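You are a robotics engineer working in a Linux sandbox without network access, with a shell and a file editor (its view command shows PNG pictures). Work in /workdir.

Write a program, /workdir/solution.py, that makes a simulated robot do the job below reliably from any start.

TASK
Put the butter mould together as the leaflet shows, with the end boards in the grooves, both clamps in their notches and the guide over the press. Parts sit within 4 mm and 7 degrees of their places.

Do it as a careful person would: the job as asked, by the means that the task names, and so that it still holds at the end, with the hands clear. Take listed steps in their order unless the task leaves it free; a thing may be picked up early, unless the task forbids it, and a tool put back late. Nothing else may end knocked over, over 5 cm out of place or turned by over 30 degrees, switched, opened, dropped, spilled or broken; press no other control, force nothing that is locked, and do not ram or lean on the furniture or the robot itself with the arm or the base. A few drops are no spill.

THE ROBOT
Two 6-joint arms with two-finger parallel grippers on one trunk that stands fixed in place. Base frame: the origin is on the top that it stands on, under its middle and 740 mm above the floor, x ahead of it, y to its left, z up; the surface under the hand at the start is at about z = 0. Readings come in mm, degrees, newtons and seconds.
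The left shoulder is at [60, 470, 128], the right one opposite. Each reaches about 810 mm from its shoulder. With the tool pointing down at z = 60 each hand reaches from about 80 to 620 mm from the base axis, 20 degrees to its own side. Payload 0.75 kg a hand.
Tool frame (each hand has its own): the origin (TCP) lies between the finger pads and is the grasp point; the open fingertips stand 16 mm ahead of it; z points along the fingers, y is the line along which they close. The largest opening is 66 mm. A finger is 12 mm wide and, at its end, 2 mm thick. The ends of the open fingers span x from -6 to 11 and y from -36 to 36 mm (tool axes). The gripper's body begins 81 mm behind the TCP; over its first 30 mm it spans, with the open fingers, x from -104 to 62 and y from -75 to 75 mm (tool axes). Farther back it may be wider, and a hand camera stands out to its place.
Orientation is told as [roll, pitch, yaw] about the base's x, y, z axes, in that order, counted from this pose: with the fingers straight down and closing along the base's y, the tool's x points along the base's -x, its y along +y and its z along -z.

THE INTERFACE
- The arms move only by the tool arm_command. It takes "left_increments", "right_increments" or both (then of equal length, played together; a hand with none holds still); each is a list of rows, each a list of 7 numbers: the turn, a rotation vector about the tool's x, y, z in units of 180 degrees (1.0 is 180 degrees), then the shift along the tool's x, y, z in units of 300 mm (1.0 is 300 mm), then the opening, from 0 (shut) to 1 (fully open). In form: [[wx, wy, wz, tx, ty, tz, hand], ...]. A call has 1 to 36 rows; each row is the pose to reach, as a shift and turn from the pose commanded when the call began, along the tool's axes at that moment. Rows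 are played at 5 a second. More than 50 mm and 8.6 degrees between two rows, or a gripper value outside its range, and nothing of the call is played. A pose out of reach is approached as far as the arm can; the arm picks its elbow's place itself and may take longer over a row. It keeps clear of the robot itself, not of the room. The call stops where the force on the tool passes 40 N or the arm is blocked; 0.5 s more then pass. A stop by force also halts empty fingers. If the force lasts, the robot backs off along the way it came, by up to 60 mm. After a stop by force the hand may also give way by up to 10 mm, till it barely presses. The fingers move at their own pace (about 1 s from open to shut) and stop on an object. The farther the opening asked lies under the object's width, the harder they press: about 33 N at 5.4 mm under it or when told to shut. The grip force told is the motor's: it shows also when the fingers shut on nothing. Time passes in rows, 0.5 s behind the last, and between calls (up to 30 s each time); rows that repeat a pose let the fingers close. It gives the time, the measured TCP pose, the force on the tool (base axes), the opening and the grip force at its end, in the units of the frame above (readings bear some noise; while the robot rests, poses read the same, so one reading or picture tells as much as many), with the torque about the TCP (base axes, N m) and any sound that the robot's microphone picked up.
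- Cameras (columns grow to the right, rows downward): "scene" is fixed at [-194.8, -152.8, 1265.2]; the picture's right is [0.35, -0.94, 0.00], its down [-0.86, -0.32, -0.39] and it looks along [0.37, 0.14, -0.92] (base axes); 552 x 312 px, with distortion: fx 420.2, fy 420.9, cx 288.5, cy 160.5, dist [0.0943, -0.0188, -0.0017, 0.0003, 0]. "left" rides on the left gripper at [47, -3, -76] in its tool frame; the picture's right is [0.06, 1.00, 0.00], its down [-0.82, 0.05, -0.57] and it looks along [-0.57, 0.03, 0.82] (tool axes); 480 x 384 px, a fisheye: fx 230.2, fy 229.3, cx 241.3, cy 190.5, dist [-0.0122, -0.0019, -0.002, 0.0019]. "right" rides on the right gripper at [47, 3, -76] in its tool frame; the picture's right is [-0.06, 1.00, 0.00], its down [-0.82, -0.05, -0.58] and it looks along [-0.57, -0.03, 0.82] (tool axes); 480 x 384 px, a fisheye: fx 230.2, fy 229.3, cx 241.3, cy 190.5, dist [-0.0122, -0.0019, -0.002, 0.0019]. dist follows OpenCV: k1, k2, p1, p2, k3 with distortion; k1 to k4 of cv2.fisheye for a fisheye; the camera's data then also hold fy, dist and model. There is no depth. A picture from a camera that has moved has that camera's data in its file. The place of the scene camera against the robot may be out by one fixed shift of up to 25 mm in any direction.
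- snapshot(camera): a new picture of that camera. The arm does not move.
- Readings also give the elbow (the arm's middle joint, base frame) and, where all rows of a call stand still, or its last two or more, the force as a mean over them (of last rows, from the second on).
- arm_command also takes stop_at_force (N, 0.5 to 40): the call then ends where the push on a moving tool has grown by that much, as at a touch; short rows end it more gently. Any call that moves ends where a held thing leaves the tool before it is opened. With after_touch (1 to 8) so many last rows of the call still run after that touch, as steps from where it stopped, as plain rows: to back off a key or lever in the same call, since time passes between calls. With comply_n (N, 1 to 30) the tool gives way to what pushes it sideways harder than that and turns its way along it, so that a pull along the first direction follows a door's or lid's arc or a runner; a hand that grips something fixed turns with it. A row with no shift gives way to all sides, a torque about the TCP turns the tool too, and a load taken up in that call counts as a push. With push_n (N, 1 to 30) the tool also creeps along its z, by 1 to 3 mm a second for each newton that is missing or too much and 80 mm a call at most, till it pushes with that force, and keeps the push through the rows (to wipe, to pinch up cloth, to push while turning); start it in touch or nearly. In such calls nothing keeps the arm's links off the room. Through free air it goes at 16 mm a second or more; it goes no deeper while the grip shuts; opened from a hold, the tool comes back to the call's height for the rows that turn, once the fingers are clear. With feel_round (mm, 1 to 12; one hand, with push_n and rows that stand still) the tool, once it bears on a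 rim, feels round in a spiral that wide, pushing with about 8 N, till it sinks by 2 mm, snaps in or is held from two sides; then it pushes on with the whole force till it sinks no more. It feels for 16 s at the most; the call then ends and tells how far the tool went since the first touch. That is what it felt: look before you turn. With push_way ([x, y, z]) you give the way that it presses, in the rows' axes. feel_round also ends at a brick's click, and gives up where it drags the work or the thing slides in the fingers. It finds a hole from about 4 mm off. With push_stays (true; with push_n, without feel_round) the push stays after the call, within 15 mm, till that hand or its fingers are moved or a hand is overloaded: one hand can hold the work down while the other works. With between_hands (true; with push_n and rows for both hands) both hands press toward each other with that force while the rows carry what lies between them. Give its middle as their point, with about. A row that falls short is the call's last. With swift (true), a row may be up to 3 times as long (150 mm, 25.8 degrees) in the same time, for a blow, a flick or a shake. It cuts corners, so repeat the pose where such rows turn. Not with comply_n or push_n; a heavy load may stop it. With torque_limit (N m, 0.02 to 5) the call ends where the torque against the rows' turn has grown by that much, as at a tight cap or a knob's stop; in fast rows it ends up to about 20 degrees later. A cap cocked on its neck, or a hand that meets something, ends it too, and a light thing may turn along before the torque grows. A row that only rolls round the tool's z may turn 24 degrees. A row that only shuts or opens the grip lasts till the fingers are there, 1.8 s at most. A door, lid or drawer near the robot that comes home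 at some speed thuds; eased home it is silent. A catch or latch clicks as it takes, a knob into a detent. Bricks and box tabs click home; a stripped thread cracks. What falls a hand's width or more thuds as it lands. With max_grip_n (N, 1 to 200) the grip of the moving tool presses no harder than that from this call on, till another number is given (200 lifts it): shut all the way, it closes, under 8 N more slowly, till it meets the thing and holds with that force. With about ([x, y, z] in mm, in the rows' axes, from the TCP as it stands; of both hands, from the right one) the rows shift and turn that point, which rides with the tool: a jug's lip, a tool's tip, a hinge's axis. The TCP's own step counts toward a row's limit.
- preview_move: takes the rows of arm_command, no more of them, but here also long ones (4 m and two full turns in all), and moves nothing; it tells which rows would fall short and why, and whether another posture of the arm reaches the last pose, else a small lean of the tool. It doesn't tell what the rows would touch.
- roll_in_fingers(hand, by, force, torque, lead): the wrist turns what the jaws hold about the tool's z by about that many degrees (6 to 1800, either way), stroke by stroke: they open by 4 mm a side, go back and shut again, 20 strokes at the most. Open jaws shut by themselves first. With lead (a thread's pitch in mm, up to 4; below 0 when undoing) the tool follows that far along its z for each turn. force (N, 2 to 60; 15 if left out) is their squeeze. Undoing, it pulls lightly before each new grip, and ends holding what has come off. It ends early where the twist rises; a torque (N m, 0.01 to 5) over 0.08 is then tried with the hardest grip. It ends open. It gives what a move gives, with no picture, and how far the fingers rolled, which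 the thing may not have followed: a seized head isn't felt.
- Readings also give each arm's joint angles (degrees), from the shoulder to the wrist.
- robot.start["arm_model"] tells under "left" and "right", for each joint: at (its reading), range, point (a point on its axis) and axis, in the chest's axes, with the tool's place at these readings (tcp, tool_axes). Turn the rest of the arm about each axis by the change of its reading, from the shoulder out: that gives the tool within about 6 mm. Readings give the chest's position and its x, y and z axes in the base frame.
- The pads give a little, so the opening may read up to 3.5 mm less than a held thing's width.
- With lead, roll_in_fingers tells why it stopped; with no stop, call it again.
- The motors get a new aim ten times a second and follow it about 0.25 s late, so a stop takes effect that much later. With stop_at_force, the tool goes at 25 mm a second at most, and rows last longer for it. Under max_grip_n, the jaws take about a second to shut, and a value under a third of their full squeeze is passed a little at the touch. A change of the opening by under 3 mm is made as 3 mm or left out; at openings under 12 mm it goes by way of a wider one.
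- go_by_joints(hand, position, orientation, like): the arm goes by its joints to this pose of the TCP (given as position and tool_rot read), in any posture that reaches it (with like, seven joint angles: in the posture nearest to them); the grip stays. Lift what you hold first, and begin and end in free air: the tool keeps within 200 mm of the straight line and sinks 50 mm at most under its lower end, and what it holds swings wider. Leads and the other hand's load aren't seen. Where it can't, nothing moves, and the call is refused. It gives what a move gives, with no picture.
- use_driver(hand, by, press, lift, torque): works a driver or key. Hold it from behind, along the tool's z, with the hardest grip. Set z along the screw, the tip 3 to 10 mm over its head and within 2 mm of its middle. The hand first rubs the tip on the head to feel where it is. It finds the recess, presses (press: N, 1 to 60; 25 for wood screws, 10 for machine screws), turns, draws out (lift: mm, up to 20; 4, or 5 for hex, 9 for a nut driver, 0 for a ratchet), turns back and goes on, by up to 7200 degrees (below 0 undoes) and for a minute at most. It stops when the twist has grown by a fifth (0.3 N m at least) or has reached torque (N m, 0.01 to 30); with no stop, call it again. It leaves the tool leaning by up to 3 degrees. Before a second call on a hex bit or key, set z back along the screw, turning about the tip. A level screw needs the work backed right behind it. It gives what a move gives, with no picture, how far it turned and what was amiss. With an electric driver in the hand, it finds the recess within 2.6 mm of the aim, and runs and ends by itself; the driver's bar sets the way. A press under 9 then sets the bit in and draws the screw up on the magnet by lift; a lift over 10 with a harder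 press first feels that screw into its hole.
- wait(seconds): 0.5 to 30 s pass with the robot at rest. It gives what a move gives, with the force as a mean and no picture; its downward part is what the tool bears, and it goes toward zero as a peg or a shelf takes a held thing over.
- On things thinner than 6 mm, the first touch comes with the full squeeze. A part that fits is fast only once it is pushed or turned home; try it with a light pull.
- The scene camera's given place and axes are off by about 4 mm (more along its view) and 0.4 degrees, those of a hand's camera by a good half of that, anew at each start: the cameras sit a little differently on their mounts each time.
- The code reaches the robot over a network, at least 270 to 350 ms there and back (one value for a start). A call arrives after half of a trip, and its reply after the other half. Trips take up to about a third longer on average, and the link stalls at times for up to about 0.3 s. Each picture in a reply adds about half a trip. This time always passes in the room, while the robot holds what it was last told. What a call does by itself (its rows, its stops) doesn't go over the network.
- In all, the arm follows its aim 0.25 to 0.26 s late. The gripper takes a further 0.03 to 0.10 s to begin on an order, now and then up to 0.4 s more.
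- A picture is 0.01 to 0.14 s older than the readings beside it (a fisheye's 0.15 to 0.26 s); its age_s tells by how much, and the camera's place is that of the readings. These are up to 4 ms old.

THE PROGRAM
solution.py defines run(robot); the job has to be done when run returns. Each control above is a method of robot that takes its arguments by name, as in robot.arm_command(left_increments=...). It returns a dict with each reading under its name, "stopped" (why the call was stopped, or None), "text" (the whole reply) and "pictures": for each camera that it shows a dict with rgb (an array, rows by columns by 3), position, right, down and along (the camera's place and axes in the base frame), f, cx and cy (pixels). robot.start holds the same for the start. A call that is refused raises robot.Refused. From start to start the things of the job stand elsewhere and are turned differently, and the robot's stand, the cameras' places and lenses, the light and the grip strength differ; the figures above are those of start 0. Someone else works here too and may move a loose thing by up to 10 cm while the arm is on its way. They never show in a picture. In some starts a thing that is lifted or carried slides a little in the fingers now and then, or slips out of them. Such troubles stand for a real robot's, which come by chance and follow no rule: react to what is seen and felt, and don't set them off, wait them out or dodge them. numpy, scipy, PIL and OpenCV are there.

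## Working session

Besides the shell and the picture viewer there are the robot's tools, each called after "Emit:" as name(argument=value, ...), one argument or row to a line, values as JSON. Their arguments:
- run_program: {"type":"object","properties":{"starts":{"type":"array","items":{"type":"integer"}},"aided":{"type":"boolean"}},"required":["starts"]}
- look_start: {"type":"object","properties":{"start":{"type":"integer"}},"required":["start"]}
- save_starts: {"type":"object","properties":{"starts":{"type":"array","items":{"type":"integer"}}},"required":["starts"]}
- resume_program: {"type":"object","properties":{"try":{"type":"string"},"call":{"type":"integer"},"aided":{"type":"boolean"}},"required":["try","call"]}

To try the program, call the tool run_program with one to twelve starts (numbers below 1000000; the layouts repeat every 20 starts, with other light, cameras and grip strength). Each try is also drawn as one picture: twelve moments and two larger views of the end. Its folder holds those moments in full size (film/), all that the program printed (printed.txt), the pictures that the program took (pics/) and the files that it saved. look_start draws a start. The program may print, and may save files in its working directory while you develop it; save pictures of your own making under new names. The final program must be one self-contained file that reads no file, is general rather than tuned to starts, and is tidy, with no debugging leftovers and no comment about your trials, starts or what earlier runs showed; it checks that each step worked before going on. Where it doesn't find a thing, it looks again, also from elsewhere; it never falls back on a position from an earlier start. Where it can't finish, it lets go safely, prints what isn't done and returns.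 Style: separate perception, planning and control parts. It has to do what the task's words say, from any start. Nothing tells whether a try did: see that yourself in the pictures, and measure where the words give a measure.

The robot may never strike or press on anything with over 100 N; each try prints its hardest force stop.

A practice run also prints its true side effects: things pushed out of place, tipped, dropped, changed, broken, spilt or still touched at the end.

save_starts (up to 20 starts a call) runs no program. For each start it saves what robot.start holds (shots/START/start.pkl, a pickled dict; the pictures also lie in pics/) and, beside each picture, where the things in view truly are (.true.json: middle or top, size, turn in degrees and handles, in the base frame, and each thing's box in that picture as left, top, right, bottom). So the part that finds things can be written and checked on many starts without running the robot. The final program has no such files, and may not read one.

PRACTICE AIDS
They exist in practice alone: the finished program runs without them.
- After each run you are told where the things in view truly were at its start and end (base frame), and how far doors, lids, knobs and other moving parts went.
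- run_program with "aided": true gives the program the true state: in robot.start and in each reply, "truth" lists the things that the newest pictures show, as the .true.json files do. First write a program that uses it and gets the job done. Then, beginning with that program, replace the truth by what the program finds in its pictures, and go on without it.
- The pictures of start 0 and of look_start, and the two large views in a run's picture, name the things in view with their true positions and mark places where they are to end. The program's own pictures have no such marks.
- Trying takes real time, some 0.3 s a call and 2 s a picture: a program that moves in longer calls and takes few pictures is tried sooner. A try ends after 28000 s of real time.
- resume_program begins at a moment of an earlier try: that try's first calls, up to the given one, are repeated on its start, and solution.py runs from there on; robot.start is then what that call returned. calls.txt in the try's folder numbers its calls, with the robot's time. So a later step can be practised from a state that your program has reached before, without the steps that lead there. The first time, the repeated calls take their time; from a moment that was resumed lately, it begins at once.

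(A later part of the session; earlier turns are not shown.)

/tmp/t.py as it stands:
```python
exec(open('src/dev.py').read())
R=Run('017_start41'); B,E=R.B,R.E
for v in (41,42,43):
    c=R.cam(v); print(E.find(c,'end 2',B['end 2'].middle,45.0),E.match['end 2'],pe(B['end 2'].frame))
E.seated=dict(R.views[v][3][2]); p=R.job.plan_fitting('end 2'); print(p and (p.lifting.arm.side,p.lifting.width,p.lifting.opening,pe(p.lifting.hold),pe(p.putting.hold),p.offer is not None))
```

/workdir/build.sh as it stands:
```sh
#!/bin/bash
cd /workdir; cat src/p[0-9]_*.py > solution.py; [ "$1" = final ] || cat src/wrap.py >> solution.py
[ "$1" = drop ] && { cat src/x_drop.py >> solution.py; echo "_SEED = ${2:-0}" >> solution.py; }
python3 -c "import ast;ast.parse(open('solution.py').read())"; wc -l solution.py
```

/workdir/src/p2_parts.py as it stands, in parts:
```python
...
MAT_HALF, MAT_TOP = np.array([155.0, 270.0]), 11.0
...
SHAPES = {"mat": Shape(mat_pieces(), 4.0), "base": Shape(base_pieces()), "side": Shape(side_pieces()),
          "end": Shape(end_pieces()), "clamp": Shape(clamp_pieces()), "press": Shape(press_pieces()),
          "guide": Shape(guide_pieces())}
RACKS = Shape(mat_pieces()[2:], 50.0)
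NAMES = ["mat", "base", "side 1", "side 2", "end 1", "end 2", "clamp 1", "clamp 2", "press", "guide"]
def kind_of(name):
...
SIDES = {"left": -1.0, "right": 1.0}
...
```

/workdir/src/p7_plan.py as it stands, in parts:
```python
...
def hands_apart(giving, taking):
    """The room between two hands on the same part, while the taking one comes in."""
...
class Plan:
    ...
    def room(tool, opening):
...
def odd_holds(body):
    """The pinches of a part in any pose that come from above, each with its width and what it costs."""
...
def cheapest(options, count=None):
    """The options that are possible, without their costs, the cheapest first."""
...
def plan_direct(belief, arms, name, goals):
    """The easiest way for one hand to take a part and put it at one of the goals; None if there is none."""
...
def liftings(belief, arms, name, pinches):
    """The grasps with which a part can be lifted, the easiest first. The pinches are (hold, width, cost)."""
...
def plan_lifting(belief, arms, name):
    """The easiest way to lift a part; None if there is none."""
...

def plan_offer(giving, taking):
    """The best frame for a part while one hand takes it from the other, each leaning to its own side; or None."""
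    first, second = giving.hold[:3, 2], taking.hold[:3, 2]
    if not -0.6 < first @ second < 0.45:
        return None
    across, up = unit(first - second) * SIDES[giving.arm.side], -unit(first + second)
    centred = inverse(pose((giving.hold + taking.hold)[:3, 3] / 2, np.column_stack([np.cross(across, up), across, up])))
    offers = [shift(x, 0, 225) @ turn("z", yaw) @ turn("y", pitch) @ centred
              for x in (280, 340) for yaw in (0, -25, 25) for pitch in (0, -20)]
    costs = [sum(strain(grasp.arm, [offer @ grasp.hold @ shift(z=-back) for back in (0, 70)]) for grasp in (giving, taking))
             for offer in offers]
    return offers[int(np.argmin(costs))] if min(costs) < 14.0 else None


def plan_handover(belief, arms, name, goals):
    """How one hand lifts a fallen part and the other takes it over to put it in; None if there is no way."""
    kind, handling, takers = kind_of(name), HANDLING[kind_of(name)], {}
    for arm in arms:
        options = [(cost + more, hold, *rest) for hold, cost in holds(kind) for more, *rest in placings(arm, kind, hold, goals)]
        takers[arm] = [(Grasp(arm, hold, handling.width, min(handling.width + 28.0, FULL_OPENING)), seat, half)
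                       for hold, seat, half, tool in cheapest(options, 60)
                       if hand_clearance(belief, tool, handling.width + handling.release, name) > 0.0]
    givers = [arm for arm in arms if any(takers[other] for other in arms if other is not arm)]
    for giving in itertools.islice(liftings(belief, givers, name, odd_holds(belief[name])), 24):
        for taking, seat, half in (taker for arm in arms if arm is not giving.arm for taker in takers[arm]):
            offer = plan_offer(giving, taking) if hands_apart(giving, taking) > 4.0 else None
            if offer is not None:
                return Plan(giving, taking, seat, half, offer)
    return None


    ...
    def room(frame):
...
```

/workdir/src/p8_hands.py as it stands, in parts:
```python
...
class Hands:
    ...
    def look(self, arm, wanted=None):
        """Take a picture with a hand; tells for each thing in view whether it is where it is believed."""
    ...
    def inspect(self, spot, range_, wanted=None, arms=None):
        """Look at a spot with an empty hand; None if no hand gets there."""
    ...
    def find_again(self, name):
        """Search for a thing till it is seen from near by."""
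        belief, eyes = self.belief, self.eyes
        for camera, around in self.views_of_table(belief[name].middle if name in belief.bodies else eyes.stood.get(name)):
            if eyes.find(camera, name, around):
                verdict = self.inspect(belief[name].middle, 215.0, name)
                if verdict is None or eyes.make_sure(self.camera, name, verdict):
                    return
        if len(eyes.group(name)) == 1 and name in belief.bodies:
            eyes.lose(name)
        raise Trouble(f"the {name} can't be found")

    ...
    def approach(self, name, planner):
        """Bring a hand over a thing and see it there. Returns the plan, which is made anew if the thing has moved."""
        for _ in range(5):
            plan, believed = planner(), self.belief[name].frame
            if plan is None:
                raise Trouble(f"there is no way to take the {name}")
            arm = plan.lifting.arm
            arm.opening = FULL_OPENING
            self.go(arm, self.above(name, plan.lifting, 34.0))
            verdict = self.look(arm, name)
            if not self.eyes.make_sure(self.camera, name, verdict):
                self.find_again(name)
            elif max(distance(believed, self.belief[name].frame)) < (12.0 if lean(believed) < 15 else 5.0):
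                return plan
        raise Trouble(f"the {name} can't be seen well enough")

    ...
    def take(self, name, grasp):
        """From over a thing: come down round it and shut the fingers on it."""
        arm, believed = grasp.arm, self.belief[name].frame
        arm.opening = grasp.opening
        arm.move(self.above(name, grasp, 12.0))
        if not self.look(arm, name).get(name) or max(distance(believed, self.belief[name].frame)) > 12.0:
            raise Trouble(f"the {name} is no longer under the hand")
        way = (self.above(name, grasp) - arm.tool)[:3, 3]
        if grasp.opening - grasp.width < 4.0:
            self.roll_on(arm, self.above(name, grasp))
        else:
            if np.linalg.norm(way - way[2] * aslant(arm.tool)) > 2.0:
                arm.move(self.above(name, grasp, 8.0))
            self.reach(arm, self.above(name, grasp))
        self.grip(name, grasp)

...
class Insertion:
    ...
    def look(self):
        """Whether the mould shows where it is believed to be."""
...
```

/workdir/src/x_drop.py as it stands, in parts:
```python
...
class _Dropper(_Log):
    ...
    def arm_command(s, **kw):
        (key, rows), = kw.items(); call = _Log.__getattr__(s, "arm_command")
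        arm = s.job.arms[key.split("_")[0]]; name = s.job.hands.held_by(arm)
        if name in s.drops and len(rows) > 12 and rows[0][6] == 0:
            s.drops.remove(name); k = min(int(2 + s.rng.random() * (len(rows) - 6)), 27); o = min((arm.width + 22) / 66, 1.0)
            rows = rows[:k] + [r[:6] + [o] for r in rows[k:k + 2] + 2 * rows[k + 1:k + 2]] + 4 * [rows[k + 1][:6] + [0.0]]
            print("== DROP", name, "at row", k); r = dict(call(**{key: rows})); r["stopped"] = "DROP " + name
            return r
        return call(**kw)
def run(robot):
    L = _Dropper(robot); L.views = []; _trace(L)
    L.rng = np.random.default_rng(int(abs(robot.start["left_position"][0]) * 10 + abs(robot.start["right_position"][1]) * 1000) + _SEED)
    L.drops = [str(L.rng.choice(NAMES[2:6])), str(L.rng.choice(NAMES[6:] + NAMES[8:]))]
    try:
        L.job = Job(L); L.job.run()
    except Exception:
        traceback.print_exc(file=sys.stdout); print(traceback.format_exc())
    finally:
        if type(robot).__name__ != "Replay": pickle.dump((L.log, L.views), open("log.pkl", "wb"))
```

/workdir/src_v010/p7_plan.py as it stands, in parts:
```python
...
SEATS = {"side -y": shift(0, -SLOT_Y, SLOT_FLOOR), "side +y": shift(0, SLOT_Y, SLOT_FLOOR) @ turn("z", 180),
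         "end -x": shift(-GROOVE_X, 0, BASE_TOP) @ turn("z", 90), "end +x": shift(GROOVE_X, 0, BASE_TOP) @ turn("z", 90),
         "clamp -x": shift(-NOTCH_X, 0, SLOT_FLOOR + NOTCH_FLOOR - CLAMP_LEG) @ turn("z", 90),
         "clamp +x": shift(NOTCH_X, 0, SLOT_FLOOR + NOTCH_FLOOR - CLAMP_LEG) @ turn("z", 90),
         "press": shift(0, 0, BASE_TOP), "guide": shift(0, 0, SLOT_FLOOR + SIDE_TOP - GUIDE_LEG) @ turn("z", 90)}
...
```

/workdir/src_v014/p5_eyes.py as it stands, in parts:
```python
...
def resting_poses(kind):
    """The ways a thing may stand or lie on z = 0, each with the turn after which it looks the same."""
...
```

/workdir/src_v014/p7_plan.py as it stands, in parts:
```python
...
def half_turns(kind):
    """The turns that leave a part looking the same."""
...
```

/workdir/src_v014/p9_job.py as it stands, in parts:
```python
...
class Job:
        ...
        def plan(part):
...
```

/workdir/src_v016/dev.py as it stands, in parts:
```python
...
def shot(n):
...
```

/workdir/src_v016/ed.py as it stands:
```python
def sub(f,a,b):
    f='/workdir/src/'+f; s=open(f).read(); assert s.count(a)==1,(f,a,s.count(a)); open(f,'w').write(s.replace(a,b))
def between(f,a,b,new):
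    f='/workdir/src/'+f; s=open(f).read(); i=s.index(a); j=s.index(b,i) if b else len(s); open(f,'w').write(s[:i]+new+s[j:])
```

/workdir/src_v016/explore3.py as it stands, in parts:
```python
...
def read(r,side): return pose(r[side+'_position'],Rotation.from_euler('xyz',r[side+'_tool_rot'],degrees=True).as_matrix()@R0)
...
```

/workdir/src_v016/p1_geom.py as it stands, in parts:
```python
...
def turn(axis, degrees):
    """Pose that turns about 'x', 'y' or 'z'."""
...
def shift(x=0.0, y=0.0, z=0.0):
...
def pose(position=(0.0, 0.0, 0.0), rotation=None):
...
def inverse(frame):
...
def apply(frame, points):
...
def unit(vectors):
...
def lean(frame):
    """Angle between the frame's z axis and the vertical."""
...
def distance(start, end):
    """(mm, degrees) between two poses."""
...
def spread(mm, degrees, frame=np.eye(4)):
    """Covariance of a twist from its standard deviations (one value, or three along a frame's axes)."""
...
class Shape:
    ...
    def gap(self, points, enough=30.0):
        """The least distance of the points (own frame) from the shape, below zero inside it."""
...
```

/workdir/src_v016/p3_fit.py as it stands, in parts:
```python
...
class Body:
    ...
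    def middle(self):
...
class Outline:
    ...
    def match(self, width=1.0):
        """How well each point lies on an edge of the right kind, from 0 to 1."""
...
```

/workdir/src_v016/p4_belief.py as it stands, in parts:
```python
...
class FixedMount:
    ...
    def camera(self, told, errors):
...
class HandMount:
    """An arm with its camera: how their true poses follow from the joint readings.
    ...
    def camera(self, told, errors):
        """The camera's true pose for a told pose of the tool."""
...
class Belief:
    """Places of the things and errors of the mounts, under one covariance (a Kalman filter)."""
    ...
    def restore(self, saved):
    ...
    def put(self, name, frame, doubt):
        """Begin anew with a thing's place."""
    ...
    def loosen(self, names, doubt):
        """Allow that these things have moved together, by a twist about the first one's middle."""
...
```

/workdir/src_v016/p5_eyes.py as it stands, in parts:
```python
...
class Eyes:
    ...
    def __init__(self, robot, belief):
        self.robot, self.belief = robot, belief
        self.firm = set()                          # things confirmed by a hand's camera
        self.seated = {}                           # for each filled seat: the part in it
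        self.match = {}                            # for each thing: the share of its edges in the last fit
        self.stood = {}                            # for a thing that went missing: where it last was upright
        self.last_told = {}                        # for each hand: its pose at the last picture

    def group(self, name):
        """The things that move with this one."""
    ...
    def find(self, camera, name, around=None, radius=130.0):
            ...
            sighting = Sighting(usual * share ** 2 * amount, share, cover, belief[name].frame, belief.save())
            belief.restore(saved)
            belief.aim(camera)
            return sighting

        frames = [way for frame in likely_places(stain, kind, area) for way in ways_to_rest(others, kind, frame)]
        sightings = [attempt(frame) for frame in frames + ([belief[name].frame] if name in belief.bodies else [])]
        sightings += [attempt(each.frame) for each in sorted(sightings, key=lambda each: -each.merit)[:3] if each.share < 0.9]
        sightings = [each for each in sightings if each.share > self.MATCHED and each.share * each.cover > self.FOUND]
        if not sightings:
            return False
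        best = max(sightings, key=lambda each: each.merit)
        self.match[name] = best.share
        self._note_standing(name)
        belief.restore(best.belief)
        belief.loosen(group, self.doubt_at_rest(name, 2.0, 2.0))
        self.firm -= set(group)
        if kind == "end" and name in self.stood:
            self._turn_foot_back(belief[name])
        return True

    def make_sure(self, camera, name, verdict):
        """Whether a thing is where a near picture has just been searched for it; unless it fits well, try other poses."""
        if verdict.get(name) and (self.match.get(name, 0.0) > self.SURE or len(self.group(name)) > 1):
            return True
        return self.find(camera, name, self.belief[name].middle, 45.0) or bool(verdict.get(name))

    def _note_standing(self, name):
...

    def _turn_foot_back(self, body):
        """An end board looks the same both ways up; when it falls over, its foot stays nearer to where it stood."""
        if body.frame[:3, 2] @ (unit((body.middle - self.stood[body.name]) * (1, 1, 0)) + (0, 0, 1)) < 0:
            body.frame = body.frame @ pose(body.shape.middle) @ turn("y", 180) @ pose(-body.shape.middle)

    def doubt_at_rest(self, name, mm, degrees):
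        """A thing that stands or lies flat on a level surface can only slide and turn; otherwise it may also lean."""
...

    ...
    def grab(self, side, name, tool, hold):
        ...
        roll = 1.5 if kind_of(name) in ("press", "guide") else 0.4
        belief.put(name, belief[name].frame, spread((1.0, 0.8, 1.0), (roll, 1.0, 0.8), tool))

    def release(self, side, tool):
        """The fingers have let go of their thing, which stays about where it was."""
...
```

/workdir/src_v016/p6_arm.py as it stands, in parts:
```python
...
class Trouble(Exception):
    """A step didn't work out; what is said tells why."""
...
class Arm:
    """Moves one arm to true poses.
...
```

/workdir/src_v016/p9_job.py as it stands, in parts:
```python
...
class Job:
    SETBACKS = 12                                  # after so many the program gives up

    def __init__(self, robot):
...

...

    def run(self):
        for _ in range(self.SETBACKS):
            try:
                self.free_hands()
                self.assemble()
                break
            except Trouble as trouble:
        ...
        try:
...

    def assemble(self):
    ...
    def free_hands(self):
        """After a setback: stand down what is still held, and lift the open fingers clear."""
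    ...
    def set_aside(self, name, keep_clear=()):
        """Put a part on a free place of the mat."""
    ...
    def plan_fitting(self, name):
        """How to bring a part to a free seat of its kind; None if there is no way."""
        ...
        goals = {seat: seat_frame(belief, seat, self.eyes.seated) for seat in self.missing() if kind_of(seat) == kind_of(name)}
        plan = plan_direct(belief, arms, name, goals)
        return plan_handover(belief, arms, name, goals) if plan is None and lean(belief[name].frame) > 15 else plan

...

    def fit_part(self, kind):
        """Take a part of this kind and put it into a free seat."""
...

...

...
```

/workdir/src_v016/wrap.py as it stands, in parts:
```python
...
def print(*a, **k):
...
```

```bash
cd /workdir; export OMP_NUM_THREADS=1; python3 - <<'EOF'
exec(open('src/ed.py').read())
sub('p5_eyes.py','''        if verdict.get(name) and (self.match.get(name, 0.0) > self.SURE or len(self.group(name)) > 1):
            return True
''','''        sure = self.SURE + 0.15 * (name in self.stood)
        if verdict.get(name) and (self.match.get(name, 0.0) > sure or len(self.group(name)) > 1):
            return True
''')
sub('p5_eyes.py','''        self.last_told = {}                        # for each hand: its pose at the last picture
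''','''        self.mistaken = []                         # (name, middle) of sightings that a near look didn't bear out
        self.last_told = {}                        # for each hand: its pose at the last picture
''')
sub('p5_eyes.py','''        sightings = [each for each in sightings if each.share > self.MATCHED and each.share * each.cover > self.FOUND]
''','''        mistaken = [middle for other, middle in self.mistaken if other == name and not camera.fisheye]
        sightings = [each for each in sightings if each.share > self.MATCHED and each.share * each.cover > self.FOUND
                     and all(np.linalg.norm(apply(each.frame, SHAPES[kind].middle) - middle) > 25 for middle in mistaken)]
''')
sub('p5_eyes.py','''        belief.put(name, belief[name].frame, spread((1.0, 0.8, 1.0), (roll, 1.0, 0.8), tool))
''','''        belief.put(name, belief[name].frame, spread((1.0, 0.8, 1.0), (roll, 1.0, 0.8), tool))
        self.mistaken = []
''')
sub('p8_hands.py','''                verdict = self.inspect(belief[name].middle, 215.0, name)
                if verdict is None or eyes.make_sure(self.camera, name, verdict):
                    return
''','''                middle = belief[name].middle
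                verdict = self.inspect(middle, 215.0, name)
                if verdict is None or eyes.make_sure(self.camera, name, verdict):
                    return
                eyes.mistaken.append((name, middle))
''')
sub('p8_hands.py','''        if not self.look(arm, name).get(name) or max(distance(believed, self.belief[name].frame)) > 12.0:
''','''        verdict = self.look(arm, name)
        seen = self.eyes.make_sure(self.camera, name, verdict) if name in self.eyes.stood else verdict.get(name)
        if not seen or not alike(self.belief[name], believed, 12.0):
''')
sub('p8_hands.py','''            elif max(distance(believed, self.belief[name].frame)) < (12.0 if lean(believed) < 15 else 5.0):
''','''            elif alike(self.belief[name], believed, 12.0 if lean(believed) < 15 else 5.0):
''')
sub('p8_hands.py',"not alike(self.belief[name], believed, 12.0)","max(distance(believed, self.belief[name].frame)) > 12.0")
sub('p8_hands.py',"alike(self.belief[name], believed, 12.0 if lean(believed) < 15 else 5.0)","max(distance(believed, self.belief[name].frame)) < (12.0 if lean(believed) < 15 else 5.0)")
sub('p5_eyes.py','''        self._note_standing(name)
        belief.restore(best.belief)
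        belief.loosen(group, self.doubt_at_rest(name, 2.0, 2.0))
        self.firm -= set(group)
        if kind == "end" and name in self.stood:
            self._turn_foot_back(belief[name])
        return True
''','''        self._note_standing(name)
        belief.restore(best.belief)
        belief.loosen(group, self.doubt_at_rest(name, 2.0, 2.0))
        self.firm -= set(group)
        if len(group) == 1:
            self._choose_symmetry(belief[name], saved[0].get(name))
        return True
''')
between('p5_eyes.py','    def _turn_foot_back','    def doubt_at_rest','''    def _choose_symmetry(self, body, before):
        """Of the frames in which a part looks the same, keep the one nearest to its earlier frame.

        An end board even looks the same both ways up; when it falls over, its foot stays nearer to where it stood.
        """
        if body.kind == "end" and body.name in self.stood:
            if body.frame[:3, 2] @ (unit((body.middle - self.stood[body.name]) * (1, 1, 0)) + (0, 0, 1)) < 0:
                body.frame = body.frame @ pose(body.shape.middle) @ turn("y", 180) @ pose(-body.shape.middle)
        if before is not None:
            body.frame = min((body.frame @ half for half in half_turns(body.kind)), key=lambda frame: distance(before, frame)[1])

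''')
sub('p7_plan.py','''    givers = [arm for arm in arms if any(takers[other] for other in arms if other is not arm)]
    for giving in itertools.islice(liftings(belief, givers, name, odd_holds(belief[name])), 24):
''','''    givers = [arm for arm in arms if any(takers[other] for other in arms if other is not arm)]
    pinches = [each for each in odd_holds(belief[name])
               if any(crosswise(each[0], taker[0].hold) for arm in arms for taker in takers[arm])]
    for giving in itertools.islice(liftings(belief, givers, name, pinches), 40):
''')
sub('p7_plan.py','''    first, second = giving.hold[:3, 2], taking.hold[:3, 2]
    if not -0.6 < first @ second < 0.45:
        return None
''','''    if not crosswise(giving.hold, taking.hold) or hands_apart(giving, taking) < 4.0:
        return None
    first, second = giving.hold[:3, 2], taking.hold[:3, 2]
''')
sub('p7_plan.py',"offer = plan_offer(giving, taking) if hands_apart(giving, taking) > 4.0 else None","offer = plan_offer(giving, taking)")
sub('p7_plan.py','''def plan_offer(giving, taking):''','''def crosswise(first, second):
    """Whether two holds point ways that let the two hands meet."""
    return -0.6 < first[:3, 2] @ second[:3, 2] < 0.45


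def plan_offer(giving, taking):''')
between('p9_job.py','        plan = plan_direct(belief, arms, name, goals)','    def fit_part','''        planners = [plan_direct] + [plan_handover] * (lean(belief[name].frame) > 15)
        plans = [planner(belief, arms, name, goals) for planner in planners]
        return max(filter(None, plans), key=lambda plan: lean(plan.putting.hold) - 20 * (plan.offer is not None), default=None)

    def choose_part(self, kind):
        """A part of this kind that can be fitted; if need be, things are first laid where there is more room."""
        names = [name for name in self.loose() if kind_of(name) == kind]
        names.sort(key=lambda name: name not in self.eyes.stood)
        for attempt in range(4):
            for name in names:
                if self.plan_fitting(name):
                    return name
            name = names[attempt % len(names)]
            if name in self.eyes.firm:
                self.make_room(name)
            else:
                self.hands.find_again(name)
        raise Trouble(f"there is no way to take the {names[0]} to its seat")

    def loose(self):
        return [name for name in NAMES if name in self.belief.bodies and name not in ("mat", *self.eyes.group("base"))]

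    def make_room(self, name):
        """Lay a part on a free place; if the fingers can't get at it, one of its neighbours."""
        belief, body = self.belief, self.belief[name]
        gaps = {other: body.shape.gap(apply(inverse(body.frame) @ belief[other].frame, belief[other].shape.skin), 60.0)
                for other in self.loose()}
        for other in sorted(gaps, key=gaps.get):
            if gaps[other] < 45.0 and plan_lifting(belief, self.arms.values(), other):
                return self.set_aside(other, [shift(*body.middle[:2], MAT_TOP)])
        raise Trouble(f"the fingers can't get at the {name}")

''')
between('p9_job.py','        for _ in range(self.SETBACKS):','        try:\n            self.free_hands()\n            for arm','''        setbacks = []
        while len(setbacks) < self.SETBACKS and max(map(setbacks.count, setbacks), default=0) < self.REPEATS:
            try:
                self.free_hands()
                self.assemble()
                break
            except Trouble as trouble:
                print("Setback:", trouble)
                setbacks.append(str(trouble))
''')
sub('p9_job.py','''    SETBACKS = 12                                  # after so many the program gives up
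''','''    SETBACKS, REPEATS = 14, 4                      # the program gives up after so many, or so many of one kind
''')
s=open('src/x_drop.py').read()
s=s.replace("""        if name in s.drops and""","""        if len(s.log) > 700: raise SystemError("too long")
        if name in s.drops and""").replace("L.drops = [str(L.rng.choice(NAMES[2:6])), ","L.drops = [str(L.rng.choice(NAMES[2:4])), str(L.rng.choice(NAMES[4:6])), ")
open('src/x_drop.py','w').write(s)
EOF
python3 src/t_plan3.py 017_start60:guide 017_start4:press "017_start68:end 1"; python3 /tmp/t.py
cat > /tmp/t2.py <<'EOF'
exec(open('src/dev.py').read())
class Rb: pass
s,T=shot(0); r=Rb(); r.start=s
B=Belief({k:HandMount(k,np.eye(4)) for k in SIDES}); arms={k:Arm(r,k,B.mounts[k]) for k in SIDES}; A=list(arms.values())
B.put('mat',T['mat'],spread(1,1)); B.put('base',shift(250,0,11),spread(1,1))
for kind in ('side','end','clamp','press','guide'):
    name=kind+(' 1' if kind in('side','end','clamp') else '')
    goals={s:B['base'].frame@SEATS[s] for s in SEATS if kind_of(s)==kind}
    for rest in resting_poses(kind)[1:]+([shift(z=74)@turn('x',180)] if kind=='side' else []):
        out=''; t0=time.time()
        for x,y in ((400,130),(400,-130),(180,-190),(180,330),(470,0)):
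            for yaw in (0,50,100,150,200,250,300):
                z=11 if abs(y)<260 else 0
                B.put(name,shift(x,y,z)@turn('z',yaw)@rest,spread(1,1))
                if RACKS.gap(apply(inverse(T['mat'])@B[name].frame,B[name].shape.skin))<0: out+='.'; continue
                out+='H' if plan_handover(B,A,name,goals) else 'D' if plan_direct(B,A,name,goals) else 'l' if plan_lifting(B,A,name) else '-'
            out+=' '
        print(kind,'%.0f'%lean(rest),out,'%.0fs'%(time.time()-t0),flush=True)
    del B.bodies[name]
EOF
timeout 500 python3 /tmp/t2.py
```

```text
017_start60 guide lean 179 [186.  84.  14.] lift ('left', 22.0, 33.0, 'slant 1', array([37.,  0., 26.]), False) 1.1s
017_start4 press lean 123 [145.  85.  36.] fit ('left', 12.0, 52.0, 'slant 43', array([ 5., 21.,  6.]), True) 1.1s
017_start68 end 1 lean 90 [-251.  -87.    5.] fit ('right', 65.0, 66.0, 'slant 1', array([13., -4., 33.]), True) 0.8s
True 0.866919873041329 [ 279.72 -196.47   11.2     0.81    0.18  108.98]
True 0.9947300046569176 [ 271.32 -172.51   50.13  178.64  -89.96  -69.61]
True 0.9959585851073753 [ 271.59 -172.81   50.12  151.28  -90.    -42.22]
('right', 10.0, 50.0, array([ 37.,   0.,  14.,   0., -90.,   0.]), array([ -8.67,   0.  ,  52.33, 180.  ,   6.  , 180.  ]), True)
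side 90 HHHHHHH HHHHHHH ....... HHH.HH. HHHHHHH  6s
side 90 .HHHHHH HHHHHHH ....... HH..HH. HHHHHHH  5s
side 180 ------- ------- -....-. ------. -------  6s
end 90 HHHHHHH HHHHHHH ....... HHHHHHH H-HHHHH  14s
end 90 HHHHHHH HHHHHHH H.HH.H. HHHHHHH HHHHHHH  14s
clamp 90 HHHHHHH HHHHHHH ....... HHHHHHH HHHHHHH  5s
clamp 180 HHHHHHH HHHHHHH H...... HHHHHHH HHHHHHH  5s
press 104 HHHHHHH HHHHHHH H...... HHHHHHH HHHHHHH  14s
press 116 HHHHHHH HHHHHHH H...... HHHHHHH HHHHHHH  15s
guide 43 HHHHHDH HDHHHDD D....H. DDHHHHH HD-HHDD  13s
guide 90 HHHHHHH HHHHHHH HHHH.HH HHHHHHH HHHHHHH  10s
guide 180 lllllll lllllll ....... HHllHll lllllll  12s<sys>:0: UserWarning: Gimbal lock detected. Setting third angle to zero since it is not possible to uniquely determine all angles.
```

```bash
cd /workdir; export OMP_NUM_THREADS=1; python3 - <<'EOF'
exec(open('src/ed.py').read())
sub('p7_plan.py',"for hold, seat, half, tool in cheapest(options, 60)","for hold, seat, half, tool in cheapest(options, 160)")
EOF
sed -i "s/for kind in ('side','end','clamp','press','guide')/for kind in ('guide',)/" /tmp/t2.py; python3 /tmp/t2.py; python3 src/t_plan3.py 017_start60:guide; rm -rf runs/00[1-8]* runs/010*/log.pkl runs/011*/pics runs/010*/pics; ./build.sh drop 2
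```

```text
guide 43 HHHHHDH HDHHHDD D....H. DDHHHHH HD-HHDD  18s
guide 90 HHHHHHH HHHHHHH HHHH.HH HHHHHHH HHHHHHH  12s
guide 180 HHHHHHH HHHHHHH ....... HHHHHHl HHHHHHH  10s
017_start60 guide lean 179 [186.  84.  14.] lift ('left', 22.0, 33.0, 'slant 1', array([37.,  0., 26.]), False) 1.0s
2553 solution.py
```

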